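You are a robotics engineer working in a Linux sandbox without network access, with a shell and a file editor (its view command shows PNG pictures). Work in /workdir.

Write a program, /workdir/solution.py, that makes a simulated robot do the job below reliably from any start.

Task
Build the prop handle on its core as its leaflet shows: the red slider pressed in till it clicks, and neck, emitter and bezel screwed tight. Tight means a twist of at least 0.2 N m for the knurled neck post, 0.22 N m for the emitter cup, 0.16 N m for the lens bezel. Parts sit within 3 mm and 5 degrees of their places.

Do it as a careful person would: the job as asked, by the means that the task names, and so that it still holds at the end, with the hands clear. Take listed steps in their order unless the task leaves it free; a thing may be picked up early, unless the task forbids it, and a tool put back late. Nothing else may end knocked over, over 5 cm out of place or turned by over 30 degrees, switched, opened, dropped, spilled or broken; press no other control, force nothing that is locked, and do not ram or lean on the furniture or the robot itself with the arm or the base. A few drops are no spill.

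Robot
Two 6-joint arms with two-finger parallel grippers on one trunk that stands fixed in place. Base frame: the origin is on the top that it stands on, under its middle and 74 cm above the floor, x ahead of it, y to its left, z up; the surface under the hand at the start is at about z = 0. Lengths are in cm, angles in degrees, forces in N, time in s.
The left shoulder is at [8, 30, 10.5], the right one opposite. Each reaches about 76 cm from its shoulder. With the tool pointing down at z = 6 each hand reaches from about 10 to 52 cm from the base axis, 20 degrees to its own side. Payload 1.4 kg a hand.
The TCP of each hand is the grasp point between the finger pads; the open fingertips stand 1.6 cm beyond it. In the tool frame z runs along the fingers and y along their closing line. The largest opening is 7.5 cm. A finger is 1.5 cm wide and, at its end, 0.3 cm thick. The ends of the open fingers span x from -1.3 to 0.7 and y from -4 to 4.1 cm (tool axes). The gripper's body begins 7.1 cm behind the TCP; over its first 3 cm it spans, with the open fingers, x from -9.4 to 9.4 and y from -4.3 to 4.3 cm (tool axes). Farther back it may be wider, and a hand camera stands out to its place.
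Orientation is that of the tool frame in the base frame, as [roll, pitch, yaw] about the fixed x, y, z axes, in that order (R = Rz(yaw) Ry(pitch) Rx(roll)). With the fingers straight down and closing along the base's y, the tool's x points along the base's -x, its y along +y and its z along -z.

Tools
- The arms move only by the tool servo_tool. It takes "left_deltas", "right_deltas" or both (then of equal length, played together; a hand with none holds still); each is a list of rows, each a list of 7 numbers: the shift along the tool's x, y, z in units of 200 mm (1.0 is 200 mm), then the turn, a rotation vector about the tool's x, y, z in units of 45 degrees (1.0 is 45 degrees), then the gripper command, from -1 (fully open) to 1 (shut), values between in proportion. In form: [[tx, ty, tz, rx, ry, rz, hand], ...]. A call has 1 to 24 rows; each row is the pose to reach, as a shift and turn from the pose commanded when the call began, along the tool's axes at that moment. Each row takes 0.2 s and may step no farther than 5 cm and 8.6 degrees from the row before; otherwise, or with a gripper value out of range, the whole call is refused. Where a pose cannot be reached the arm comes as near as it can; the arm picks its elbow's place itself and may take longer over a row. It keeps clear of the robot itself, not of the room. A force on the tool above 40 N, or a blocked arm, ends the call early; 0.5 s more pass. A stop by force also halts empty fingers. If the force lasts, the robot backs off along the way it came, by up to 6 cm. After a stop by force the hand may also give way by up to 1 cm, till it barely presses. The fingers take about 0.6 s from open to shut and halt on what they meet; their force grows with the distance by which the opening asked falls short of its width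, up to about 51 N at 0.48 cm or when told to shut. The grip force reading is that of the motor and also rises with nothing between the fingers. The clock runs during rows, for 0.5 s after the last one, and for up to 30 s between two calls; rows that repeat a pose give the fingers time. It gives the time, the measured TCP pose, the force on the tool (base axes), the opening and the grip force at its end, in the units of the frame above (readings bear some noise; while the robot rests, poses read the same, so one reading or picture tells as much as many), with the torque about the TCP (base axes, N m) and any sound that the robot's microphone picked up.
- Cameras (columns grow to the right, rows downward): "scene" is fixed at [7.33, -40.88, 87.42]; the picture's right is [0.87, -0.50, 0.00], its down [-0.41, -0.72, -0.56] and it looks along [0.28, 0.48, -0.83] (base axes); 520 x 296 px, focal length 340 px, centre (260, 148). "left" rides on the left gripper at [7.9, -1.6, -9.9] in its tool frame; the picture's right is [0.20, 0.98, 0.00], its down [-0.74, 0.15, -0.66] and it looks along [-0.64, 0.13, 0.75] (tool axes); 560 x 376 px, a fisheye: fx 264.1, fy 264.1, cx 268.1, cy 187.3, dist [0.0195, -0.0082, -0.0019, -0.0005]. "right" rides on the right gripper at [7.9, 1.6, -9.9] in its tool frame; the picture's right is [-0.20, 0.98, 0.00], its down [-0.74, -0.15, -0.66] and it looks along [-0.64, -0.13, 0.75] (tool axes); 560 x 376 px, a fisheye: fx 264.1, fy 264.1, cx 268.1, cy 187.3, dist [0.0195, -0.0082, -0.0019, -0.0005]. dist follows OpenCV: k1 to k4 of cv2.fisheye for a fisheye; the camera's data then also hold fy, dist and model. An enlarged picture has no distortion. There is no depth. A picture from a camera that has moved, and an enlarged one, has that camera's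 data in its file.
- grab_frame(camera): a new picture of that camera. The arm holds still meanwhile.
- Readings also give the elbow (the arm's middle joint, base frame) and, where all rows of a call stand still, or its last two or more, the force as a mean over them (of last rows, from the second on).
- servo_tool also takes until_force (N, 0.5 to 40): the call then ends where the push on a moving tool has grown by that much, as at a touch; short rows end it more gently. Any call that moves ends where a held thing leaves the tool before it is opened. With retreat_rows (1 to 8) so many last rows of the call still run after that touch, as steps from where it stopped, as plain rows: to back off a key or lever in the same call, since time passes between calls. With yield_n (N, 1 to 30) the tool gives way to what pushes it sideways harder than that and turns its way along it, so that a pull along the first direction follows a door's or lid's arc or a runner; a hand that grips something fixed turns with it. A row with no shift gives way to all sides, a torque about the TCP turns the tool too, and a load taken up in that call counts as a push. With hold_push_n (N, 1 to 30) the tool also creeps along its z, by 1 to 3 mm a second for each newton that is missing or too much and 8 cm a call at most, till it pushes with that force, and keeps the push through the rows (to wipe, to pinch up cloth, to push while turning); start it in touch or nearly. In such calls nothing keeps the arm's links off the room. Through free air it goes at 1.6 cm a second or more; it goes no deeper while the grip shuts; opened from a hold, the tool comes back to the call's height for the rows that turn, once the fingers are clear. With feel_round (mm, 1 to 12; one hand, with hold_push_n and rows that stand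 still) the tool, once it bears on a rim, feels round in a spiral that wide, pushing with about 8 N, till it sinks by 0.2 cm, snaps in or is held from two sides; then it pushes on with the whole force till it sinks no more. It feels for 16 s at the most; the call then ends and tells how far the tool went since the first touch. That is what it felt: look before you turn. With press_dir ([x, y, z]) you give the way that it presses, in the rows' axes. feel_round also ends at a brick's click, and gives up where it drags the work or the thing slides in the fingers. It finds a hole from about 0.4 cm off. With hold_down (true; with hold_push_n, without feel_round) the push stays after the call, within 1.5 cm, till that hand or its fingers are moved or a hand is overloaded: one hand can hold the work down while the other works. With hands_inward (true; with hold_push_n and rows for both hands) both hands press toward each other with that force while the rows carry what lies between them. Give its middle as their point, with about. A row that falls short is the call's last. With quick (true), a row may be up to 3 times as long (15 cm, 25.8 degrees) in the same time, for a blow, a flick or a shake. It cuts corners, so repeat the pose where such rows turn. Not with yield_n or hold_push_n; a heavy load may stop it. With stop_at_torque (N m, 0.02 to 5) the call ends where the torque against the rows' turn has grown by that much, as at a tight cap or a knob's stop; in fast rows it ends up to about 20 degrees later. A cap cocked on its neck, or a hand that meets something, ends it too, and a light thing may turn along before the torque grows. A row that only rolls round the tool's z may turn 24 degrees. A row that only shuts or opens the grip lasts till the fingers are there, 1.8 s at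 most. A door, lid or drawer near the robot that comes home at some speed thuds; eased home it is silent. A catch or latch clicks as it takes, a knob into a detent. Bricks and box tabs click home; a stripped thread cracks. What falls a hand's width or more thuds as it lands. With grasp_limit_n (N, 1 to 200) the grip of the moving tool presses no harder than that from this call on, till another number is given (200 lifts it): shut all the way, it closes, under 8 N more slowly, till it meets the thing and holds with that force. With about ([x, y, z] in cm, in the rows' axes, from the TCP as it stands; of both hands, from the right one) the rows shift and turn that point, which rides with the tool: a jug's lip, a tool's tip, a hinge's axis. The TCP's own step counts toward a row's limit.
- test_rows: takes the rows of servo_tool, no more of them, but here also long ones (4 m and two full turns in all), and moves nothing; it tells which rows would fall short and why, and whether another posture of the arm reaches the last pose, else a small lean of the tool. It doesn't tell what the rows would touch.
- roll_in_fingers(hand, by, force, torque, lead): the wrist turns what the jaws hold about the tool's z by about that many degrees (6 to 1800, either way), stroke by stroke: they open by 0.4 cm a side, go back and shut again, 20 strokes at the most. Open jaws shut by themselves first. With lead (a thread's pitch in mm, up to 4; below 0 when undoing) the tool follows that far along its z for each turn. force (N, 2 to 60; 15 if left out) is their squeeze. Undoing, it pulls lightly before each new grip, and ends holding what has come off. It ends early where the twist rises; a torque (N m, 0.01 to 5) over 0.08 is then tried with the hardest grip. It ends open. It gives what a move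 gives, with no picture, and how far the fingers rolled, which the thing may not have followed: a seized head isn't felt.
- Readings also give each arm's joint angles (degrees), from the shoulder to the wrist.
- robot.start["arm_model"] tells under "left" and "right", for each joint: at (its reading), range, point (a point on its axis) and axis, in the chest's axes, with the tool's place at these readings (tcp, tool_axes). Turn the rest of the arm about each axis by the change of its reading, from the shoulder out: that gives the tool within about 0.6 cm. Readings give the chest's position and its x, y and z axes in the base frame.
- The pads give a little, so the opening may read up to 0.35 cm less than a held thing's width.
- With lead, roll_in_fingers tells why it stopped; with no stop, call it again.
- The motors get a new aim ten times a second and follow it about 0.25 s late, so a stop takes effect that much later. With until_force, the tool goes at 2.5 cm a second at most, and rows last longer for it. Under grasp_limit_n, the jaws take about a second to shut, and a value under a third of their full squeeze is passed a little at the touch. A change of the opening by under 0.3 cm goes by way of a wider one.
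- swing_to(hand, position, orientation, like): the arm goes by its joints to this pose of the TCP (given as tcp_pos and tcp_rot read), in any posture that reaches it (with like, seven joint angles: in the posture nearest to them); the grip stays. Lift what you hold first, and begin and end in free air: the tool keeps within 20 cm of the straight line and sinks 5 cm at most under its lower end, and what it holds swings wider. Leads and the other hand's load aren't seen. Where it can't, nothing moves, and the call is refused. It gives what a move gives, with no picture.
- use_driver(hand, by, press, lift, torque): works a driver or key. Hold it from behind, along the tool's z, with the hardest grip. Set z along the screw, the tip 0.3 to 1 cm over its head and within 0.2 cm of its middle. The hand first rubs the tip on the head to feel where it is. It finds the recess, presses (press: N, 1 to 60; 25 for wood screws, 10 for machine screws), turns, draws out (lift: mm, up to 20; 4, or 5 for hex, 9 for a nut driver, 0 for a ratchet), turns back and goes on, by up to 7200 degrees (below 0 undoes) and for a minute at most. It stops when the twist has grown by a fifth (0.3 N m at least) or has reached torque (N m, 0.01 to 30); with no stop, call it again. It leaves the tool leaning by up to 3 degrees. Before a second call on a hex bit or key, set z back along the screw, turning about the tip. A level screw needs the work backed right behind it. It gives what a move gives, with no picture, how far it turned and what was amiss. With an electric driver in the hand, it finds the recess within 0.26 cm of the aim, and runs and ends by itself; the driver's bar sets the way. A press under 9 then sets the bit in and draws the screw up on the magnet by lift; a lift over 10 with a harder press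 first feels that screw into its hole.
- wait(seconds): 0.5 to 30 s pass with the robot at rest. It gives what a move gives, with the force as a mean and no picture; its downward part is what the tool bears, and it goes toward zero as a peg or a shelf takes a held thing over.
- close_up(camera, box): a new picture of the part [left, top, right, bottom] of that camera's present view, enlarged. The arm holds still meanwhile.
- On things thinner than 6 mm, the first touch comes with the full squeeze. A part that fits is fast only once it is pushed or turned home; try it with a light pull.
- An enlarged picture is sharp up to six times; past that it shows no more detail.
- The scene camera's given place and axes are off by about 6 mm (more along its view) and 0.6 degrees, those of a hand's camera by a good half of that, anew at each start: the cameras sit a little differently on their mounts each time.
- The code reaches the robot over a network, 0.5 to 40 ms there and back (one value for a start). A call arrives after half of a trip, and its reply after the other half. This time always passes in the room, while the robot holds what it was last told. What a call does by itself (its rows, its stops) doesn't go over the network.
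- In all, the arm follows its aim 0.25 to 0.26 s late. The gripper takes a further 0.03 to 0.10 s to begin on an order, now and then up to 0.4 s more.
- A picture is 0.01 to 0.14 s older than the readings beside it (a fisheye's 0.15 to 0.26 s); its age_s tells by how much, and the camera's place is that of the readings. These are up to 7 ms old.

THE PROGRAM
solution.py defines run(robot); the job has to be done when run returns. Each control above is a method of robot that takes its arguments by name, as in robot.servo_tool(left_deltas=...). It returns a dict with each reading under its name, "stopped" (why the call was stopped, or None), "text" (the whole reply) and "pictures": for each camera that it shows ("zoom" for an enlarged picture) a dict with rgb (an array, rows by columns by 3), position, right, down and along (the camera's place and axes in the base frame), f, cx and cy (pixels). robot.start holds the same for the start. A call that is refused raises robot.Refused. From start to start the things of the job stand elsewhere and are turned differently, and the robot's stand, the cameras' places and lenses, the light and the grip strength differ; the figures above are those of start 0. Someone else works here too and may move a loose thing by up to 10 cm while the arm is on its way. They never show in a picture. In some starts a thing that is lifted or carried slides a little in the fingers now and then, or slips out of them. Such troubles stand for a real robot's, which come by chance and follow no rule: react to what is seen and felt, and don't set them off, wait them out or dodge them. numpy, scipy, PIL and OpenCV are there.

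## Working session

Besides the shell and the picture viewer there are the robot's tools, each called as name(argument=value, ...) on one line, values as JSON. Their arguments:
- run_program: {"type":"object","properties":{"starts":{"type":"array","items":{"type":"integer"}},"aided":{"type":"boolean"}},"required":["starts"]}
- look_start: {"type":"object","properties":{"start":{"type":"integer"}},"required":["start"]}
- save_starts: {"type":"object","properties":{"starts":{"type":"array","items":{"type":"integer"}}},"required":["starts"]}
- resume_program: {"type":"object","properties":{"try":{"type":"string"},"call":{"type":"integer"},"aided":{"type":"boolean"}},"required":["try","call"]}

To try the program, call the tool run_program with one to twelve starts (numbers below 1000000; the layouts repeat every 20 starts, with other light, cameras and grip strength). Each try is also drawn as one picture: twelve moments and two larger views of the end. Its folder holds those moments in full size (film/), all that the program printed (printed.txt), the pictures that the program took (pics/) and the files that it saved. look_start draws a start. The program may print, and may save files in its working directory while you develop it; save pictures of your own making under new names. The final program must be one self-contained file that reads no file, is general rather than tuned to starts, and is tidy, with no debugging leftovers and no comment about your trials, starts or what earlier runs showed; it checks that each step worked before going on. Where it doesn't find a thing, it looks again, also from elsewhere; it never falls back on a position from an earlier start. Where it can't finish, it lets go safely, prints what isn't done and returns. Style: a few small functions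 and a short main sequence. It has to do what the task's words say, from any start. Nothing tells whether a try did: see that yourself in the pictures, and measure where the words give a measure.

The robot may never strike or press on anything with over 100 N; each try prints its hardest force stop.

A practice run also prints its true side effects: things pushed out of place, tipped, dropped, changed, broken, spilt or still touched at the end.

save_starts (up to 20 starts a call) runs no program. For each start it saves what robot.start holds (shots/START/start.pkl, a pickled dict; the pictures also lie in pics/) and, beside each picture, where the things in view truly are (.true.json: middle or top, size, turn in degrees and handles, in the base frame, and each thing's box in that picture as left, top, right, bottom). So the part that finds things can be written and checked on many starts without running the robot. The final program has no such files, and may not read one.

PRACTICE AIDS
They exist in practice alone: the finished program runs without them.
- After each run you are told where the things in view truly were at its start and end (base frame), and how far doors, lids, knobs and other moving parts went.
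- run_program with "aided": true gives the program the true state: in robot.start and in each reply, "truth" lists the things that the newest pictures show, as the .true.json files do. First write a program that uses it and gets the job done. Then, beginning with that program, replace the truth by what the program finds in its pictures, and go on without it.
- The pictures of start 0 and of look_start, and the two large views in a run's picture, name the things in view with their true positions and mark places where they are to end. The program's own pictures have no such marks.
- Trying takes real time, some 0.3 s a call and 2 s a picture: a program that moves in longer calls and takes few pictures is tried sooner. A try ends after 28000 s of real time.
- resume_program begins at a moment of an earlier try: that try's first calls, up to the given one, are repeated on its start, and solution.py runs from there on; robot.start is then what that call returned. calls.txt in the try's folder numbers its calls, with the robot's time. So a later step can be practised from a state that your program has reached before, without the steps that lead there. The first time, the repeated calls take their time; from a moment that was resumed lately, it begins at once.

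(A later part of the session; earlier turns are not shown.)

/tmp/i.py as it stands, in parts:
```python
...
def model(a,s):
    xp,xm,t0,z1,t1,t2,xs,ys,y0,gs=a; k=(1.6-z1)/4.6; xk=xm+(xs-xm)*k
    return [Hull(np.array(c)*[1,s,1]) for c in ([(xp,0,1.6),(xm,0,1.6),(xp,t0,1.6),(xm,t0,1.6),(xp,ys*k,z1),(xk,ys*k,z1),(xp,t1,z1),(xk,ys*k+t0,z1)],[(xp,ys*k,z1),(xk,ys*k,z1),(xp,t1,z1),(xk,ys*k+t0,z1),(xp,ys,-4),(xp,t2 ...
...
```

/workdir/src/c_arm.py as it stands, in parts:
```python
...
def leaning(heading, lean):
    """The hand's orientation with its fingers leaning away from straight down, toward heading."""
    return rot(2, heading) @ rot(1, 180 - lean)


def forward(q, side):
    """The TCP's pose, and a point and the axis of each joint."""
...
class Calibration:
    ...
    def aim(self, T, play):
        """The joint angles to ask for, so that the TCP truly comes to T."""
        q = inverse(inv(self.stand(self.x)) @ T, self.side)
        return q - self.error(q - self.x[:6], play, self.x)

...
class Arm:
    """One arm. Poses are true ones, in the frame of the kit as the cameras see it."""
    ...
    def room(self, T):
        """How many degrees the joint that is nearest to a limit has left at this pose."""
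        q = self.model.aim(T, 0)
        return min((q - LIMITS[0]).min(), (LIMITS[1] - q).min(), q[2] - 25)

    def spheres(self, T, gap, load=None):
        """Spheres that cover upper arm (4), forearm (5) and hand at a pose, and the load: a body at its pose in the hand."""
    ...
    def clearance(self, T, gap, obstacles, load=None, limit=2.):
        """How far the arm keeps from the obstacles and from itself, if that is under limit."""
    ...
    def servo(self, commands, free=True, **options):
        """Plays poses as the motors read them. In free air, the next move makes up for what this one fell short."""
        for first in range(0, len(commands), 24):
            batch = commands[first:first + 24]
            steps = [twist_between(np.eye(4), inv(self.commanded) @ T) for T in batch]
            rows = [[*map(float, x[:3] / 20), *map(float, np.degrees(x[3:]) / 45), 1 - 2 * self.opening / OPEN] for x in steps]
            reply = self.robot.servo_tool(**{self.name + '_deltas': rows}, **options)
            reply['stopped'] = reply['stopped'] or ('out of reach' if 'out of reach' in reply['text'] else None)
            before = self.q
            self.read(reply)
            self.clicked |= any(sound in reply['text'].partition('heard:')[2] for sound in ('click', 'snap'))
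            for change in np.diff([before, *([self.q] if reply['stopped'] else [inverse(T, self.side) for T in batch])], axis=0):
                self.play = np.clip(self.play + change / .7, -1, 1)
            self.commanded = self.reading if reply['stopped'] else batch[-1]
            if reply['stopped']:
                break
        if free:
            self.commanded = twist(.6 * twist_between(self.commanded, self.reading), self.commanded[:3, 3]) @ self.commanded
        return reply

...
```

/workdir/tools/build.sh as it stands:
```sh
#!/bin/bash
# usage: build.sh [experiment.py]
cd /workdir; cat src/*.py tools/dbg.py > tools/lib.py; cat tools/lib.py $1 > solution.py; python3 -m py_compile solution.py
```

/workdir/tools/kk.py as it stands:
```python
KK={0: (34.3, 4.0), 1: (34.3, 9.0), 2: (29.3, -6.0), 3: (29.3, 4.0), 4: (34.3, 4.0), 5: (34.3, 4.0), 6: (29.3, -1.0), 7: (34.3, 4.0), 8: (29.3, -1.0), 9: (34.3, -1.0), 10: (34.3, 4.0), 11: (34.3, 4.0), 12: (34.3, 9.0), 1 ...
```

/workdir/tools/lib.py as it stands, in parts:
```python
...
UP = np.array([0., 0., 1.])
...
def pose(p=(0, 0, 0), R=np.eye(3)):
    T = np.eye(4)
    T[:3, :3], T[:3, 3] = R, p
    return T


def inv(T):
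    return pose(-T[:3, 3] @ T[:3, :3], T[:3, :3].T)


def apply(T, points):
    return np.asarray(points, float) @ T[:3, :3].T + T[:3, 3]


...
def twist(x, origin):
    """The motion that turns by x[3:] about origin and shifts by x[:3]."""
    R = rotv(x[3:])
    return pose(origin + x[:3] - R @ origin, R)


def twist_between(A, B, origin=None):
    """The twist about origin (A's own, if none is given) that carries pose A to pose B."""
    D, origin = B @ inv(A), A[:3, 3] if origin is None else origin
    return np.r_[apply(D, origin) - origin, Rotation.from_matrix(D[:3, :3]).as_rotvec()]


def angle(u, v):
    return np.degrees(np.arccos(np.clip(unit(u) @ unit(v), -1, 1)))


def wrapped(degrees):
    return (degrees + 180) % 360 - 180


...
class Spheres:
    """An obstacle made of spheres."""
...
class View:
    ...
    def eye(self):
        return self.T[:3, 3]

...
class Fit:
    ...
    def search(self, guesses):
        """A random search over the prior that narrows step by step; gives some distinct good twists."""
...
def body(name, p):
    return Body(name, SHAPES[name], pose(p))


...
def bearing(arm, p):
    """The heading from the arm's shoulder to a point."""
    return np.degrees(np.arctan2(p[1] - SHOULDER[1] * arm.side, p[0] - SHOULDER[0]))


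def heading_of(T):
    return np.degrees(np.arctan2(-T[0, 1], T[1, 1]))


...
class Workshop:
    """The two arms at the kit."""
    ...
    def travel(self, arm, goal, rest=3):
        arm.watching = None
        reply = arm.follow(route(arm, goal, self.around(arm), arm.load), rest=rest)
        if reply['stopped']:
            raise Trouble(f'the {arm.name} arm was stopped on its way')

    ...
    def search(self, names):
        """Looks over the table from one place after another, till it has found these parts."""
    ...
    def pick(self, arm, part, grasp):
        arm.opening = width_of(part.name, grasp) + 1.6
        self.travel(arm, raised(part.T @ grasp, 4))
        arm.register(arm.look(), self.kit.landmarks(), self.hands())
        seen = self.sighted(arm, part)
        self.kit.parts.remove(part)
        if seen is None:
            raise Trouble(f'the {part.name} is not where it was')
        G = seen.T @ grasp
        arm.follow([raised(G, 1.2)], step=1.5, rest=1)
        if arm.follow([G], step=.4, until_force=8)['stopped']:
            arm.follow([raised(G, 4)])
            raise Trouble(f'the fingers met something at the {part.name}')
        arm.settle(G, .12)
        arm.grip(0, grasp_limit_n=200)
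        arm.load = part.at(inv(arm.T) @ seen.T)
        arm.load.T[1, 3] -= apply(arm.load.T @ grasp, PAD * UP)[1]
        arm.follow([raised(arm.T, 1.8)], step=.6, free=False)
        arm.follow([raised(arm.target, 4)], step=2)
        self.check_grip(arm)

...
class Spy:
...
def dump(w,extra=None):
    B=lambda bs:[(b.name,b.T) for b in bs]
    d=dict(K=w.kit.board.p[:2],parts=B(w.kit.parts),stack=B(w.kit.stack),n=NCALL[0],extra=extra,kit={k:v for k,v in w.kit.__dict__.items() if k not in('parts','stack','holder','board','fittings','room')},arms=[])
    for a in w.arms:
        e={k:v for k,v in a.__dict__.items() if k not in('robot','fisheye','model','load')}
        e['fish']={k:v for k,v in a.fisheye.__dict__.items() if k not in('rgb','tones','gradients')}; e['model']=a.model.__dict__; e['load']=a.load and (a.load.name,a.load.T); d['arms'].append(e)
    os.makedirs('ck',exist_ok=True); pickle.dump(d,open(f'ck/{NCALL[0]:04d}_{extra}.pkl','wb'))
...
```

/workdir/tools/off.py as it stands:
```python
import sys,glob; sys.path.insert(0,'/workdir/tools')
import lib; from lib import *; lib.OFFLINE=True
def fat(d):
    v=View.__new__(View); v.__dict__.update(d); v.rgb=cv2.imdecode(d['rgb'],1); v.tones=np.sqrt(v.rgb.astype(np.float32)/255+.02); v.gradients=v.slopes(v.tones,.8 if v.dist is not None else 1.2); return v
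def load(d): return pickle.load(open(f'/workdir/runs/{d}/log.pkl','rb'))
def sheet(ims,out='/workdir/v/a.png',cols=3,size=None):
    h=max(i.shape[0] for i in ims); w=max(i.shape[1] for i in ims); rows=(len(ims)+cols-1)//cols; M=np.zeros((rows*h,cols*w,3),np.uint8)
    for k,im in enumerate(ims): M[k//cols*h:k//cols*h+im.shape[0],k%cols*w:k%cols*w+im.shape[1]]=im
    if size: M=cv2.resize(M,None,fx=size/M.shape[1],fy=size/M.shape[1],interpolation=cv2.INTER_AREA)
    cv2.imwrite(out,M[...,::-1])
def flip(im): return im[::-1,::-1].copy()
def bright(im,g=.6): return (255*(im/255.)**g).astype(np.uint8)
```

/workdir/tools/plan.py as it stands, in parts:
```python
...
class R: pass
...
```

View /workdir/v/a.png

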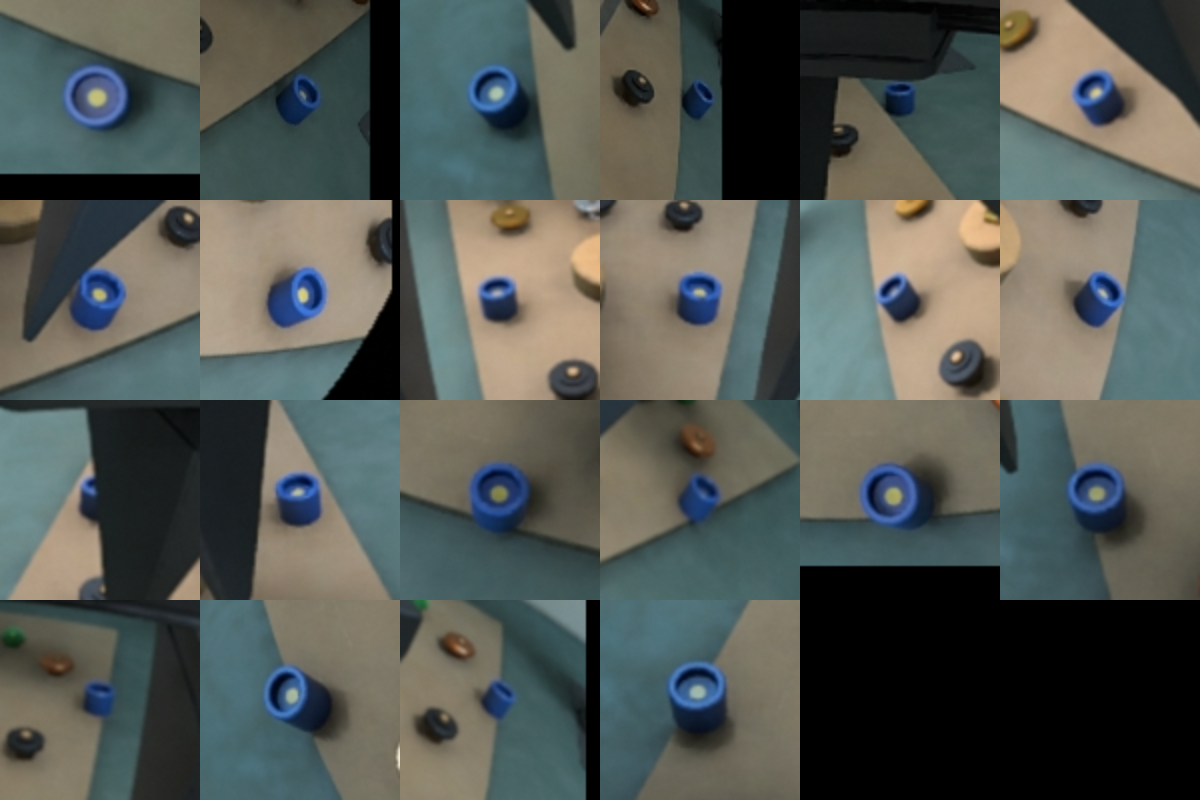

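```bash
cd /workdir && grep -h "would meet" runs/028_start2[68]/trace.txt | cut -d'|' -f2 | cut -c1-400 | sort | uniq -c | head -5; grep -c "would meet" runs/028*/trace.txt | tr '\n' ' '; cat tools/plan.py
cat > exp/e11.py <<'E'
def run(robot):
    robot=Spy(robot); w=Workshop(robot); L,R=w.arms; rng=np.random.default_rng(1); out=[]
    for TL in (pose((26,32,17),leaning(0,30)),pose((20,4,22),leaning(-20,48)),pose((29,10,26),leaning(-60,48)),pose((21,3,13),leaning(0,63))):
        w.travel(L,TL)
        for k in range(60):
            # a straight probe of the right hand toward some point of the left arm
            q=L.q; pts=np.r_[forward(q,1)[1],[L.reading[:3,3]],[apply(L.reading,(7.9,0,-9.9))]]; i=rng.integers(len(pts)); goal=pts[i]+rng.normal(size=3)*2
            G=pose(goal,leaning(bearing(R,goal)+rng.uniform(-60,60),rng.uniform(20,60))); x=twist_between(R.commanded,G)
            Ts=[twist(x*f,R.commanded[:3,3])@R.commanded for f in np.linspace(.45,1,24)]
            rows=[[*map(float,s[:3]/20),*map(float,np.degrees(s[3:])/45),-1] for s in [twist_between(np.eye(4),inv(R.commanded)@T) for T in Ts]]
            try: r=robot.robot.test_rows(right_deltas=rows)
            except robot.Refused as e: r=dict(text=str(e))
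            out.append(dict(L=L.reading,Ts=Ts,text=r['text']))
    pickle.dump(out,open('log.pkl','wb')); print(out[0]['text'][:500])
E
tools/build.sh exp/e11.py
```

```text
      1   left hand out of reach, approached as far as the arm can: row 1 (row 1: the arm would meet the other arm; short by 0.4 cm and 0.0 degrees)
      1   left hand out of reach, approached as far as the arm can: row 3 (row 3: the arm would meet the other arm; short by 1.1 cm and 0.0 degrees)
      1   right hand out of reach, approached as far as the arm can: row 4 (row 4: the arm would meet the robot's body; short by 0.4 cm and 0.0 degrees)
runs/028_start20/trace.txt:0 runs/028_start21/trace.txt:0 runs/028_start23/trace.txt:0 runs/028_start24/trace.txt:0 runs/028_start25/trace.txt:0 runs/028_start26/trace.txt:2 runs/028_start27/trace.txt:0 runs/028_start28/trace.txt:1 runs/028_start30/trace.txt:0 runs/028_start31/trace.txt:0 runs/028_start32/trace.txt:0 runs/028_start35/trace.txt:0 import sys; sys.path.insert(0,'tools')
from off import *
from kk import KK
class R: pass
for s in (0,1,2,3,6,9,13):
    r=R(); r.start=pickle.load(open(f'shots/{s}/start.pkl','rb'))
    w=Workshop.__new__(Workshop); w.kit=Kit(np.array(KK[s])); w.arms=[Arm(r,'left'),Arm(r,'right')]; core=w.kit.stack[0]; z=3.62; out=[]; lib.TRACE=lambda *a:None; t=time.time()
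    for name in ['belt ring','collar']+['leather ring','brass spacer']*3+['leather ring','housing','slider','copper ring','neck','small fin','medium fin','large fin','cup']:
        part=next(p for p in w.kit.parts if p.name==name); seat=raised(core.T,z); top=max(b.p[2]+b.height for b in w.kit.stack)
        if name=='slider': seat=pose((-2.45,0,-2))@seat; top=z
        try:
            arm,g,o=w.choose(part,seat,top-seat[2,3]); d=seat@pose(R=rot(2,np.median(o)))
            out.append(f'{name[:4]} {arm.name[0]} {heading_of(part.T@g):.0f}/{180-angle(g[:3,2],UP):.0f}>{heading_of(d@g):.0f}[{len(o)}]')
        except Trouble as e: out.append(name+' FAIL')
        w.kit.parts.remove(part); w.kit.stack.append(part.at(seat)); z+={'slider':0,'neck':1.8}.get(name,part.height)
    print(s,round(time.time()-t,1),'; '.join(out))
```

run_program(starts=[20], aided=true)

```text
start 20: the program ran to its end; ended at 32 s after 247 calls; force stops 0; side effects: none; picture: runs/029_start20/film.png
truly, at the start (base frame, cm): belt ring middle [34.3, 14.1, 2.3], turned -90.0 degrees; ribbed collar middle [42.1, 30.0, 2.5], turned -90.0 degrees; leather grip ring middle [26.5, 22.5, 2.8], turned -90.0 degrees; brass spacer middle [34.3, 37.5, 2.3], turned -90.0 degrees; leather grip ring middle [42.1, 15.0, 2.8], turned -90.0 degrees; brass spacer middle [26.5, 30.0, 2.3], turned -90.0 degrees; leather grip ring middle [34.3, 22.5, 2.8], turned -90.0 degrees; brass spacer middle [26.5, 15.0, 2.3], turned -90.0 degrees; leather grip ring middle [42.1, 22.5, 2.8], turned -90.0 degrees; switch housing middle [33.6, 30.0, 4.1], turned -90.0 degrees; copper ring middle [26.5, -22.6, 2.4], turned -90.0 degrees; small cooling fin middle [26.5, -7.0, 2.5], turned -90.0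 degrees; medium cooling fin middle [42.1, -22.6, 2.5], turned -90.0 degrees; large cooling fin middle [34.3, -7.0, 2.5], turned -90.0 degrees; lamp module middle [51.5, -21.6, 2.4], turned 124.0 degrees; green lens middle [46.7, 0.0, 2.2], turned 127.0 degrees
truly, at the end (base frame, cm): belt ring middle [34.3, 14.1, 2.3], turned -90.0 degrees; ribbed collar middle [42.1, 30.0, 2.5], turned -90.0 degrees; leather grip ring middle [26.5, 22.5, 2.8], turned -90.0 degrees; brass spacer middle [34.3, 37.5, 2.3], turned -90.0 degrees; leather grip ring middle [42.1, 15.0, 2.8], turned -90.0 degrees; brass spacer middle [26.5, 30.0, 2.3], turned -90.0 degrees; leather grip ring middle [34.3, 22.5, 2.8], turned -90.0 degrees; brass spacer middle [26.5, 15.0, 2.3], turned -90.0 degrees; leather grip ring middle [42.1, 22.5, 2.8], turned -90.0 degrees; switch housing middle [33.6, 30.0, 4.1], turned -90.0 degrees; copper ring middle [26.5, -22.6, 2.4], turned -90.0 degrees; small cooling fin middle [26.5, -7.0, 2.5], turned -90.0 degrees; medium cooling fin middle [42.1, -22.6, 2.5], turned -90.0 degrees; large cooling fin middle [34.3, -7.0, 2.5], turned -90.0 degrees; lamp module middle [51.5, -21.6, 2.4], turned 124.0 degrees; green lens middle [46.7, 0.0, 2.2], turned 127.0 degrees
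right hand would fall short: row 1, 2, 3, 4, 5, 6, 7, 8, 9, 10, 11, 12, 13, 14, 15, 16, 17, 18, 19, 20, 21, 22, 23, 24 (row 1: joint 4 at its end (1 is at the shoulder); short by 4.4 cm and 4.0 degrees; no clear posture reaches the last pose from here)
```

```bash
cd /workdir && export OMP_NUM_THREADS=1 OPENBLAS_NUM_THREADS=1; cat > /tmp/t6.py <<'E'
import sys; sys.path.insert(0,'/workdir/tools')
from off import *; import re,collections
class Rb: pass
r=Rb(); r.start=pickle.load(open('/workdir/shots/20/start.pkl','rb')); L,R=Arm(r,'left'),Arm(r,'right')
for a in (L,R): a.model.x[:]=0
out=load(sys.argv[1]); print(collections.Counter(re.search(r'\(row \d+: ([^;(]*)',o['text']).group(1) if '(row' in o['text'] else o['text'][:30] for o in out))
def part(i): return 'upper' if i<4 else 'fore' if i<9 else 'body' if i<18 else 'motor' if i<20 else 'cam' if i<24 else 'finger'
res=[]
for o in out:
    m=re.search(r'\(row (\d+): the arm would meet the other',o['text'])
    A=L.spheres(o['L'],7.5)
    if m and int(m.group(1))>1:
        k=int(m.group(1))-1; ds=[]
        for T in o['Ts'][k-1:k+1]:
            B=R.spheres(T,7.5); D=cdist(A[:,:3],B[:,:3])-A[:,3:]-B[:,3]; i,j=np.unravel_index(D.argmin(),D.shape); ds.append(D.min())
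        res.append((round(ds[1],1),round(ds[0],1),part(i),part(j)))
print(sorted(res,reverse=True))
E
python3 /tmp/t6.py 029_start20 | sed 's/np.float64//g'
```

```text
Counter({'the arm would meet the other arm': 121, 'joint 4 at its end ': 107, "the arm can't take that pose from this posture": 7, 'every row is in reach': 5})
[((4.2), (5.4), 'upper', 'finger'), ((3.9), (4.9), 'finger', 'body'), ((3.2), (4.4), 'upper', 'finger'), ((3.0), (4.1), 'finger', 'body'), ((2.7), (2.7), 'body', 'finger'), ((2.6), (2.8), 'body', 'finger'), ((2.6), (2.7), 'finger', 'body'), ((2.6), (2.7), 'finger', 'body'), ((2.5), (2.5), 'finger', 'body'), ((2.4), (3.6), 'finger', 'body'), ((2.4), (3.0), 'finger', 'body'), ((2.3), (2.8), 'finger', 'finger'), ((1.8), (2.7), 'finger', 'body'), ((1.6), (2.8), 'finger', 'finger'), ((1.6), (2.0), 'finger', 'body'), ((1.5), (2.2), 'finger', 'body'), ((1.5), (1.4), 'finger', 'body'), ((1.4), (1.6), 'body', 'finger'), ((1.4), (1.2), 'body', 'finger'), ((1.3), (2.2), 'finger', 'body'), ((1.3), (1.6), 'body', 'finger'), ((1.3), (0.9), 'finger', 'finger'), ((0.9), (0.3), 'finger', 'finger'), ((0.8), (2.0), 'finger', 'body'), ((0.8), (0.1), 'finger', 'finger'), ((0.7), (1.8), 'finger', 'finger'), ((0.7), (1.5), 'fore', 'body'), ((0.6), (1.7), 'finger', 'body'), ((0.6), (0.3), 'finger', 'body'), ((0.4), (1.8), 'finger', 'body'), ((0.3), (1.4), 'finger', 'finger'), ((0.1), (1.1), 'finger', 'body'), ((0.1), (1.0), 'fore', 'finger'), ((0.0), (0.8), 'finger', 'finger'), ((-0.0), (0.0), 'finger', 'finger'), ((-0.1), (1.0), 'finger', 'motor'), ((-0.1), (0.5), 'finger', 'finger'), ((-0.1), (0.3), 'finger', 'finger'), ((-0.1), (-0.2), 'finger', 'finger'), ((-0.2), (0.6), 'body', 'finger'), ((-0.2), (0.3), 'finger', 'motor'), ((-0.3), (0.4), 'finger', 'body'), ((-0.3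), (-0.4), 'finger', 'body'), ((-0.5), (0.8), 'finger', 'body'), ((-0.5), (0.4), 'fore', 'finger'), ((-0.5), (0.3), 'finger', 'body'), ((-0.5), (0.3), 'body', 'finger'), ((-0.6), (0.0), 'finger', 'body'), ((-0.7), (0.5), 'finger', 'body'), ((-0.8), (0.3), 'upper', 'finger'), ((-0.8), (0.1), 'upper', 'finger'), ((-0.8), (-0.1), 'body', 'finger'), ((-0.8), (-1.4), 'finger', 'body'), ((-0.9), (-0.4), 'finger', 'body'), ((-0.9), (-0.5), 'fore', 'finger'), ((-1.0), (-0.1), 'finger', 'body'), ((-1.0), (-0.1), 'finger', 'body'), ((-1.0), (-0.3), 'fore', 'finger'), ((-1.0), (-1.1), 'finger', 'body'), ((-1.1), (0.3), 'finger', 'body'), ((-1.1), (0.1), 'finger', 'body'), ((-1.1), (0.1), 'finger', 'body'), ((-1.2), (0.0), 'finger', 'body'), ((-1.2), (-0.3), 'fore', 'finger'), ((-1.3), (-0.6), 'body', 'finger'), ((-1.3), (-1.5), 'finger', 'body'), ((-1.5), (-1.5), 'motor', 'finger'), ((-1.6), (-0.8), 'upper', 'finger'), ((-1.6), (-1.2), 'finger', 'body'), ((-1.6), (-1.7), 'finger', 'body'), ((-1.6), (-1.9), 'finger', 'body'), ((-1.7), (-2.2), 'motor', 'body'), ((-1.8), (-2.0), 'finger', 'body'), ((-1.9), (-1.4), 'finger', 'body'), ((-1.9), (-1.8), 'finger', 'body'), ((-1.9), (-1.8), 'finger', 'body'), ((-2.0), (-1.4), 'finger', 'motor'), ((-2.1), (-0.4), 'upper', 'finger'), ((-2.1), (-1.7), 'body', 'body'), ((-2.1), (-1.9), 'finger', 'body'), ((-2.2), (-1.4), 'body', 'body'), ((-2.2), (-2.2), 'body', 'finger'), ((-2.3), (-1.7), 'body', 'body'), ((-2.4), (-0.7), 'upper', 'finger'), ((-2.4), (-0.8), 'upper', 'finger'), ((-2.4), (-1.9), 'body', 'body'), ((-2.4), (-2.6), 'body', 'cam'), ((-2.5), (-2.0), 'body', 'body'), ((-2.5), (-2.0), 'body', 'body'), ((-2.5), (-2.7), 'body', 'cam'), ((-2.6), (-2.0), 'body', 'body'), ((-2.7), (-1.1), 'upper', 'finger'), ((-2.7), (-1.2), 'upper', 'finger'),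 ((-2.7), (-2.2), 'finger', 'motor'), ((-2.7), (-2.5), 'body', 'cam'), ((-2.8), (-1.2), 'upper', 'finger'), ((-2.9), (-1.9), 'upper', 'finger'), ((-2.9), (-2.3), 'body', 'body'), ((-3.0), (-2.3), 'body', 'cam'), ((-3.0), (-2.7), 'body', 'cam'), ((-3.0), (-2.9), 'body', 'body'), ((-3.1), (-1.7), 'upper', 'finger'), ((-3.1), (-2.2), 'body', 'body'), ((-3.1), (-2.3), 'body', 'body'), ((-3.3), (-2.3), 'body', 'body'), ((-3.3), (-3.8), 'body', 'body'), ((-3.3), (-4.3), 'body', 'motor'), ((-3.5), (-2.7), 'motor', 'cam'), ((-3.5), (-3.2), 'body', 'body'), ((-3.6), (-2.9), 'body', 'body'), ((-3.6), (-3.2), 'body', 'body'), ((-3.6), (-3.4), 'body', 'body'), ((-3.6), (-4.1), 'body', 'body'), ((-3.8), (-2.3), 'upper', 'finger'), ((-3.8), (-3.4), 'body', 'body'), ((-3.8), (-3.5), 'motor', 'body'), ((-3.9), (-3.4), 'body', 'body'), ((-3.9), (-3.8), 'body', 'body'), ((-3.9), (-4.1), 'body', 'body')]
```

```bash
cd /workdir && cat > exp/e11.py <<'E'
def run(robot):
    robot=Spy(robot); w=Workshop(robot); L,R=w.arms; rng=np.random.default_rng(1); out=[]
    w.travel(L,pose((30,45,17),leaning(30,30))); w.travel(R,pose((34,-20,12),leaning(20,30))); R.model.x[:]=0
    while len(out)<500:
        az=rng.uniform(-30,115); hd=az+rng.uniform(-80,80); ln=rng.uniform(0,55); z=rng.choice([2,3,4,6,12]); far=len(out)%4==0
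        if far: az=rng.uniform(-60,0); hd=rng.uniform(-20,140); P=lambda r:np.r_[r*np.cos(np.radians(az)),r*np.sin(np.radians(az)),z]; rs=np.linspace(24,6,24)
        else: P=lambda r:np.r_[6+r*np.cos(np.radians(az)),-30+r*np.sin(np.radians(az)),z]; rs=np.linspace(33,10,24)
        Ts=[pose(P(r),leaning(hd,ln)) for r in rs]; Ts=Ts[:next((i for i,T in enumerate(Ts) if R.room(T)<1),24)]
        if len(Ts)<8: continue
        rows=[[*map(float,s[:3]/20),*map(float,np.degrees(s[3:])/45),-1] for s in [twist_between(np.eye(4),inv(R.commanded)@T) for T in Ts]]
        try: r=robot.robot.test_rows(right_deltas=rows)
        except robot.Refused as e: r=dict(text=str(e))
        out.append(dict(L=L.reading,Ts=Ts,text=r['text']))
    pickle.dump(out,open('log.pkl','wb'))
E
tools/build.sh exp/e11.py
```

```text
(no output)
```

run_program(starts=[28], aided=true)

```text
start 28: the program ran to its end; ended at 30 s after 504 calls; force stops 0; side effects: none; picture: runs/030_start28/film.png
truly, at the start (base frame, cm): belt ring middle [29.3, 9.1, 2.3], turned -90.0 degrees; ribbed collar middle [37.1, 25.0, 2.5], turned -90.0 degrees; leather grip ring middle [21.5, 17.5, 2.8], turned -90.0 degrees; brass spacer middle [29.3, 32.5, 2.3], turned -90.0 degrees; leather grip ring middle [37.1, 10.0, 2.8], turned -90.0 degrees; brass spacer middle [21.5, 25.0, 2.3], turned -90.0 degrees; leather grip ring middle [29.3, 17.5, 2.8], turned -90.0 degrees; brass spacer middle [21.5, 10.0, 2.3], turned -90.0 degrees; leather grip ring middle [37.1, 17.5, 2.8], turned -90.0 degrees; switch housing middle [28.6, 25.0, 4.1], turned -90.0 degrees; copper ring middle [21.5, -27.6, 2.4], turned -90.0 degrees; small cooling fin middle [21.5, -12.0, 2.5], turned -90.0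 degrees; medium cooling fin middle [37.1, -27.6, 2.5], turned -90.0 degrees; large cooling fin middle [29.3, -12.0, 2.5], turned -90.0 degrees; lamp module middle [39.3, -34.9, 2.4], turned -142.0 degrees; green lens middle [41.5, -7.3, 2.2], turned -63.0 degrees
truly, at the end (base frame, cm): belt ring middle [29.3, 9.1, 2.3], turned -90.0 degrees; ribbed collar middle [37.1, 25.0, 2.5], turned -90.0 degrees; leather grip ring middle [21.5, 17.5, 2.8], turned -90.0 degrees; brass spacer middle [29.3, 32.5, 2.3], turned -90.0 degrees; leather grip ring middle [37.1, 10.0, 2.8], turned -90.0 degrees; brass spacer middle [21.5, 25.0, 2.3], turned -90.0 degrees; leather grip ring middle [29.3, 17.5, 2.8], turned -90.0 degrees; brass spacer middle [21.5, 10.0, 2.3], turned -90.0 degrees; leather grip ring middle [37.1, 17.5, 2.8], turned -90.0 degrees; switch housing middle [28.6, 25.0, 4.1], turned -90.0 degrees; copper ring middle [21.5, -27.6, 2.4], turned -90.0 degrees; small cooling fin middle [21.5, -12.0, 2.5], turned -90.0 degrees; medium cooling fin middle [37.1, -27.6, 2.5], turned -90.0 degrees; large cooling fin middle [29.3, -12.0, 2.5], turned -90.0 degrees; lamp module middle [39.3, -34.9, 2.4], turned -142.0 degrees; green lens middle [41.5, -7.3, 2.2], turned -63.0 degrees
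```

```bash
cd /workdir && export OMP_NUM_THREADS=1 OPENBLAS_NUM_THREADS=1; cat > /tmp/t7.py <<'E'
import sys; sys.path.insert(0,'/workdir/tools')
from off import *; import re,collections
class Rb: pass
r=Rb(); r.start=pickle.load(open('/workdir/shots/20/start.pkl','rb')); L,R=Arm(r,'left'),Arm(r,'right')
for a in (L,R): a.model.x[:]=0
out=load(sys.argv[1]); print(collections.Counter(re.search(r'\(row \d+: ([^;(]*)',o['text']).group(1) if '(row' in o['text'] else o['text'][:30] for o in out))
def part(i): return 'upper' if i<4 else 'fore' if i<9 else 'body' if i<18 else 'motor' if i<20 else 'cam' if i<24 else 'finger'
res=collections.defaultdict(list); tr=body('trunk',(0,0,0))
def feats(T):
    B=R.spheres(T,7.5); own=Spheres(B[:4]).clearance(B[9:],99); S=B[9:]
    d=np.hypot(S[:,0]-6,S[:,1]+30)-S[:,3]+np.maximum(S[:,2]-12,0); return own,d.min(),tr.clearance(B[4:],99),part(9+d.argmin())
for n,o in enumerate(out):
    m=re.search(r'\(row (\d+): ([^;(]*)',o['text'])
    if m and int(m.group(1))>1 and 'meet' in m.group(2):
        k=int(m.group(1))-1; T=o['Ts'][k]; f=feats(T)
        res[m.group(2),n%4==0].append([*f[:3],T[2,3],wrapped(heading_of(T)-bearing(R,T[:3,3])),180-angle(T[:3,2],UP),bearing(R,T[:3,3]),np.hypot(T[0,3]-6,T[1,3]+30)])
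for k,v in res.items():
    v=np.array(v); print(k,len(v),'own,base,trunk,z,relhead,lean,az,r'); print(np.percentile(v,[0,25,50,75,100],axis=0).round(1)); print(v[np.argsort(-v[:,2 if k[1] else 0])[:8]].round(1))
E
python3 /tmp/t7.py 030_start28
```

```text
Counter({"the arm would meet the robot's body": 425, 'every row is in reach': 75})
("the arm would meet the robot's body", True) 90 own,base,trunk,z,relhead,lean,az,r
[[ -3.    6.2  -4.3   2.  -96.7   1.   54.8  12.4]
 [  5.   14.   -2.8   3.  -74.1  12.3  79.7  24.1]
 [  7.8  17.3  -2.5   4.  -45.2  24.6  84.1  26.1]
 [ 10.2  20.4  -1.8   6.   15.4  40.2  87.3  27.9]
 [ 14.5  25.5  12.   12.   64.1  54.1  94.5  31.9]]
[[ -2.2   6.7  12.    3.   64.1  24.7  54.8  14.3]
 [ -3.    6.2   9.9   4.  -50.   15.2  57.9  12.4]
 [ -1.7   6.5   8.    6.   22.   49.9  65.5  20.1]
 [  3.1  10.1   3.4   3.   16.   52.1  73.3  24.5]
 [  4.5  14.    0.1   6.  -75.2  42.8  80.3  21.5]
 [ -0.7   8.8  -0.3   2.   17.7   9.2  83.5  20.1]
 [  3.9  13.4  -0.3   6.  -80.9  44.7  82.4  20.4]
 [  3.5  12.9  -0.4   3.  -83.1  43.4  78.2  19.8]]
("the arm would meet the robot's body", False) 215 own,base,trunk,z,relhead,lean,az,r
[[ -4.4   4.1  -2.8   2.  -79.4   0.2 -29.7  10. ]
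 [ -3.5   5.3  10.9   3.  -33.3  13.8  -6.2  12.5]
 [ -3.    5.8  15.6   4.    3.   25.9  21.2  15. ]
 [ -2.3   6.7  18.8   6.   31.3  40.8  50.2  18. ]
 [ 13.8  24.9  21.9  12.   79.9  54.9  89.9  32. ]]
[[ 13.8  24.9  -2.3   6.  -35.4  12.6  88.4  31. ]
 [ 13.4  22.8  -2.8   6.  -36.6  34.5  86.8  32. ]
 [ 12.1  21.4  -2.8   3.  -31.5  24.9  84.3  31. ]
 [  2.7  11.5   5.    3.  -10.3  53.9  64.   25. ]
 [  2.6  10.6  10.4   4.  -21.9  48.5  47.1  22. ]
 [  2.5  11.    0.5   6.   -5.6  52.6  80.6  25. ]
 [  2.2  10.8   4.4   2.   -7.1  32.3  66.4  24. ]
 [  2.2  10.8   9.7   6.  -12.3  50.5  50.7  24. ]]
```

```bash
cd /workdir && export OMP_NUM_THREADS=1 OPENBLAS_NUM_THREADS=1; cat >> /tmp/t7.py <<'E'
print('----')
from scipy.optimize import minimize
pos=[];neg=[]
for n,o in enumerate(out):
    m=re.search(r'\(row (\d+): ([^;(]*)',o['text'])
    if n%4==0: continue
    k=int(m.group(1))-1 if m else len(o['Ts'])
    if k>0: neg.append(o['Ts'][k-1])
    if m and k>0 and feats(o['Ts'][k])[2]>0: pos.append(o['Ts'][k])
F=np.array([[*feats(T)[:2],T[2,3],wrapped(heading_of(T)-bearing(R,T[:3,3])),180-angle(T[:3,2],UP),*(apply(T,(7.9,1.6,-9.9))-(6,-30,0)),bearing(R,T[:3,3]),*R.model.aim(T,0)[1:4]] for T in pos])
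print(F[np.argsort(-F[:,1])[:30:2]].round(1))
G=np.array([[*feats(T)[:2],T[2,3],wrapped(heading_of(T)-bearing(R,T[:3,3])),180-angle(T[:3,2],UP),*(apply(T,(7.9,1.6,-9.9))-(6,-30,0)),bearing(R,T[:3,3]),*R.model.aim(T,0)[1:4]] for T in neg])
print('free'); G=G[np.abs(G[:,3])<25]; print(G[np.argsort(G[:,1])[:10]].round(1))
E
python3 /tmp/t7.py 030_start28 | sed -n '/----/,$p'
```

```text
----
[[  2.7  11.5   3.  -10.3  53.9   2.2  13.2   2.4  64.  -38.5 166.4  -0.4]
 [  2.2  10.8   6.  -12.3  50.5   4.3  12.    6.2  50.7 -42.7 157.9  16.2]
 [  2.6  10.6   4.  -21.9  48.5   2.8  12.2   4.6  47.1 -42.4 160.4  19.9]
 [  1.3   9.5   2.   47.4  50.1   3.2 -11.2   2.3 -29.3 -29.8 157.2  41.3]
 [  1.6   9.2   2.  -23.   41.2   6.2   9.2   4.2  21.2 -40.6 160.7  24.6]
 [ -0.6   8.8   3.   58.8   5.9   9.2   6.5  12.   71.9 -22.3 143.5  55.1]
 [  0.8   8.6   4.   29.8  47.6   5.6  -8.8   4.8 -29.7 -40.1 158.1  26.6]
 [ -1.7   8.    6.   42.5   0.6   6.4   1.3  15.8  51.6 -26.  139.2  66.2]
 [ -0.3   7.7   3.   23.3  39.6   6.2  -7.4   5.6 -29.  -36.6 156.4  26. ]
 [ -2.3   7.7   6.   40.4   7.8   6.6   2.   14.7  60.1 -30.  140.5  63.2]
 [ -0.2   7.7   2.   52.4  44.7   3.1 -11.    3.5 -22.5 -30.9 155.2  50.4]
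 [ -2.3   7.6  12.    6.8  27.3   2.8   3.3  17.2  46.1 -42.1 133.7  61.4]
 [ -2.4   7.5   6.   39.9   4.6   3.9  -4.7  15.2  -5.6 -29.7 140.5  65.2]
 [ -3.1   7.4   6.    0.3   9.1   6.6   1.6  14.5   0.4 -23.  136.8  57.1]
 [  0.1   7.4   4.   -8.   50.8   6.1   7.    4.1  28.1 -55.  165.5  19.7]]
free
[[ -1.6   5.    4.   24.3  52.    6.4  -2.6   3.9  10.4 -57.7 164.1  34.7]
 [ -1.4   5.1   2.   -2.8  41.3   6.4   2.7   4.2   4.3 -50.6 164.2  25.2]
 [ -1.1   5.1   2.   24.5  43.8   6.5  -2.6   3.7  10.1 -49.6 163.7  30.8]
 [ -2.    5.1   3.  -10.2  44.4   6.7   2.3   4.5 -13.9 -58.3 164.3  31.3]
 [ -3.8   5.2   4.  -17.    7.5   5.7   2.8  12.8 -14.9 -28.2 144.3  56.7]
 [ -3.2   5.3   3.  -24.4   4.6   5.3   4.5  12.2  -6.4 -27.1 146.3  56.6]
 [ -1.7   5.4   4.   -6.9  51.7   7.3   0.6   3.9 -20.6 -65.8 167.   28.1]
 [ -2.6   5.4   3.   -6.9  54.3   7.1   1.8   2.4 -11.1 -70.4 171.1  26.1]
 [ -1.4   5.5   3.    3.9  44.    7.3  -0.9   4.6 -13.  -50.5 163.2  23.6]
 [ -1.1   5.6   4.   13.9  51.3   7.1  -2.3   4.   -6.7 -57.6 165.6  24.1]]
```

```bash
cd /workdir && awk '/CHOOSE/{n++} n==9' runs/028_start23/trace.txt | grep -v "^\[.*\] fit" | sed 's/servo_tool//; s/until_force/uf/; s/M \[[^]]*\]//; s/np.float64//g' | cut -c1-150; for s in 20 21 23 24 25 27 28 30 31 32; do echo $s stops $(grep -c "changed by as much" runs/028_start$s/trace.txt) measures $(grep -c MEASURE runs/028_start$s/trace.txt) two-row $(grep -c "servo_tool . 2  t" runs/028_start$s/trace.txt) long $(grep -cE "servo_tool . (24|2[0-3]|1[5-9])  t" runs/028_start$s/trace.txt); done
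```

```text
[305] CHOOSE leather ring left heading -18 lean 40 cpu 0.2
[306]  l 17  t 593.9 p [36.64, 22.65, 7.9] F [1.5, -0.1, 0.5]  gap 4.93 0.1 |  
[306] TRAVEL left [36.66 22.33  7.74] -18 cpu 0.2
[309]  l 3  t 595.8 p [36.69, 22.72, 5.05] F [0.9, -0.4, 0.8]  gap 4.93 0.1 |  
[310]  l 4 {'uf': 8} t 597.1 p [36.58, 22.88, 3.72] F [-0.5, 0.1, -0.5]  gap 4.93 0.0 |  
[311]  l 2  t 598.1 p [36.56, 22.79, 3.72] F [-0.9, 0.4, 0.6]  gap 4.93 0.0 |  
[312]  l 2  t 599.0 p [36.62, 22.61, 3.81] F [-1.8, 0.4, -0.7]  gap 4.93 0.0 |  
[313]  l 1 {'grasp_limit_n': 200} t 600.5 p [36.63, 22.64, 3.82] F [1.0, 0.2, 0.0]  gap 3.24 57.4 |  
[314]  l 4  t 601.8 p [36.65, 22.57, 5.62] F [0.8, 0.0, -1.0]  gap 3.24 56.7 |  
[315]  l 3  t 602.9 p [36.59, 22.52, 9.54] F [-0.2, 0.6, -0.3]  gap 3.24 57.0 |  
[316]  l 21  t 608.0 p [28.59, 4.71, 24.23] F [0.2, 1.8, -1.5]  gap 3.24 56.7 |  
[316] TRAVEL left [28.29  4.2  23.8 ] -49 cpu 0.3
[317]  l 5  t 609.7 p [28.44, 4.63, 21.53] F [0.6, -0.8, 0.7]  gap 3.24 57.2 |  
[318]  l 2  t 610.6 p [28.44, 4.63, 21.52] F [1.1, 0.0, 0.6]  gap 3.24 56.9 |  
[320] MEASURE leather ring seen 2 change [ 0.04  0.01 -0.04] [-0.03  0.16 -0.03] at [ 0.06  0.16 19.47] tilt 0.6 ([28.5, 4.2, 20.2], -121.0, 1)
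[321]  l 2  t 612.3 p [28.43, 4.41, 21.38] F [2.0, -0.9, 0.4]  gap 3.24 56.7 |  
[322]  l 2  t 613.2 p [28.44, 4.51, 21.41] F [0.4, -0.3, 1.4]  gap 3.24 57.2 |  
[323]  l 2  t 614.2 p [28.4, 4.51, 21.45] F [1.2, -1.5, 0.8]  gap 3.24 56.4 |  
[324]  l 2  t 615.1 p [28.41, 4.53, 21.47] F [-0.9, -0.6, -0.1]  gap 3.24 56.6 |  
[325]  l 10 {'uf': 5} t 616.8 p [28.57, 4.14, 21.09] F [-0.4, 0.1, -1.7]  gap 3.24 57.2 | stopped in row 6 (left hand): the force on the tool changed 
[326]  l 2  t 617.7 p [28.32, 4.55, 21.59] F [-0.5, 0.4, -0.9]  gap 3.24 56.7 |  
[327]  l 2  t 618.7 p [28.32, 4.55, 21.59] F [0.0, 0.6, -0.8]  gap 3.24 56.4 |  
[329] MEASURE leather ring seen 2 change [-0.05 -0.07  0.04] [-0.05  0.07  0.04] at [-0.12  0.01 19.57] tilt 0.2 ([28.4, 4.0, 20.3], -121.0, 0)
[330]  l 2  t 620.5 p [28.37, 4.6, 21.39] F [-0.4, 0.1, 0.1]  gap 3.24 57.2 |  
[331]  l 2  t 621.5 p [28.37, 4.6, 21.37] F [0.0, -0.2, 0.2]  gap 3.24 57.1 |  
[332]  l 2  t 622.4 p [28.38, 4.55, 21.34] F [-0.3, 0.0, -0.4]  gap 3.24 56.9 |  
[333]  l 10 {'uf': 6} t 624.2 p [28.73, 4.11, 21.11] F [-0.2, 0.9, -1.0]  gap 3.24 56.6 | stopped in row 6 (left hand): the force on the tool changed 
[334]  l 2  t 625.2 p [28.46, 4.62, 21.67] F [-0.2, 0.2, -0.7]  gap 3.24 57.0 |  
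[335]  l 2  t 626.1 p [28.47, 4.62, 21.67] F [-0.7, 0.5, -0.1]  gap 3.24 56.9 |  
[337] MEASURE leather ring seen 2 change [-0.04 -0.02 -0.01] [-0.02  0.01  0.03] at [-0.02  0.05 19.65] tilt 0.3 ([28.5, 4.1, 20.4], -121.0, 1)
[338]  l 2  t 628.0 p [28.36, 4.66, 21.35] F [-0.7, -0.2, -0.7]  gap 3.24 57.0 |  
[339]  l 2  t 628.9 p [28.36, 4.66, 21.35] F [0.8, -0.4, 0.5]  gap 3.24 56.4 |  
[340]  l 2  t 629.9 p [28.3, 4.48, 21.31] F [-0.5, 0.2, -0.1]  gap 3.24 56.6 |  
[341]  l 2  t 630.8 p [28.34, 4.46, 21.39] F [-0.1, 0.7, -0.4]  gap 3.24 57.2 |  
[342]  l 10 {'uf': 7} t 633.4 p [28.49, 4.43, 19.67] F [0.6, -0.4, 2.0]  gap 3.24 57.1 |  
[343]  l 12 {'uf': 7} t 634.5 p [28.88, 4.0, 19.73] F [-0.7, 1.6, 0.0]  gap 3.24 56.7 | stopped in row 3 (left hand): the force on the tool changed by
[344]  l 3  t 635.6 p [28.39, 4.51, 20.19] F [0.1, 1.0, -0.4]  gap 3.24 56.7 |  
[345]  l 2  t 636.6 p [28.39, 4.51, 20.19] F [0.9, 0.8, -1.5]  gap 3.24 56.7 |  
[347] MEASURE leather ring seen 2 change [0.12 0.09 0.08] [-0.03  0.08 -1.53] at [ 0.01  0.05 18.22] tilt 0.3 ([28.5, 4.0, 18.9], -121.0, 1)
[348]  l 2  t 638.3 p [28.33, 4.4, 19.97] F [-0.2, 0.2, -0.1]  gap 3.24 56.4 |  
[349]  l 2  t 639.2 p [28.34, 4.32, 19.93] F [-0.7, 1.0, 0.5]  gap 3.24 57.2 |  
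[350]  l 2  t 640.2 p [28.34, 4.32, 19.93] F [0.3, 0.3, -0.2]  gap 3.24 56.9 |  
[352] MEASURE leather ring seen 2 change [-0.    0.   -0.02] [ 0.03 -0.1   0.03] at [-0.   -0.09 17.96] tilt 0.2 ([28.5, 3.9, 18.6], -120.0, 0)
[353]  l 2  t 641.9 p [28.34, 4.31, 19.93] F [-0.8, 0.7, -0.3]  gap 3.24 56.7 |  
[354]  l 10 {'uf': 8} t 643.9 p [28.82, 3.96, 19.76] F [-0.9, 1.6, -1.4]  gap 3.24 57.2 | stopped in row 7 (left hand): the force on the tool changed 
[355]  l 3  t 645.0 p [28.33, 4.56, 20.16] F [0.2, 0.4, -0.9]  gap 3.24 57.3 |  
[356]  l 2  t 646.0 p [28.33, 4.56, 20.16] F [0.1, 0.7, -0.4]  gap 3.24 56.9 |  
[358] MEASURE leather ring seen 2 change [-0.05 -0.12  0.06] [0.04 0.04 0.25] at [-0.07  0.02 18.23] tilt 0.2 ([28.4, 4.0, 18.9], -120.0, 0)
[359]  l 2  t 647.9 p [28.45, 4.59, 19.99] F [-0.1, -0.2, -0.1]  gap 3.24 56.3 |  
[360]  l 2  t 648.8 p [28.52, 4.61, 19.88] F [-0.7, -0.3, -0.3]  gap 3.24 56.7 |  
[361]  l 10 {'uf': 9} t 651.3 p [28.49, 4.51, 17.84] F [0.4, -0.4, 0.4]  gap 3.24 57.0 |  
[362]  l 10 {'uf': 9} t 653.9 p [28.46, 4.38, 13.42] F [0.3, 0.8, 2.3]  gap 3.24 56.7 |  
[362] DOWN leather ring [ 0.08 -0.1   0.11] ((7.65), 0.05, 0.3)
[363]  l 1  t 654.8 p [28.45, 4.38, 13.42] F [0.5, 0.3, 1.6]  gap 4.41 0.0 |  
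[364]  l 7  t 656.8 p [25.32, 7.62, 15.82] F [0.4, 0.1, 0.4]  gap 4.41 0.0 |  
[365] SEAT leather ring -0.0 ([28.5, 4.0, 12.1], -120.0, 0)
20 stops 9 measures 30 two-row 149 long 57
21 stops 7 measures 36 two-row 169 long 66
23 stops 8 measures 36 two-row 178 long 77
24 stops 8 measures 33 two-row 177 long 77
25 stops 10 measures 37 two-row 175 long 70
27 stops 8 measures 34 two-row 176 long 73
28 stops 5 measures 25 two-row 133 long 85
30 stops 5 measures 27 two-row 131 long 57
31 stops 5 measures 32 two-row 159 long 59
32 stops 9 measures 33 two-row 173 long 69
```

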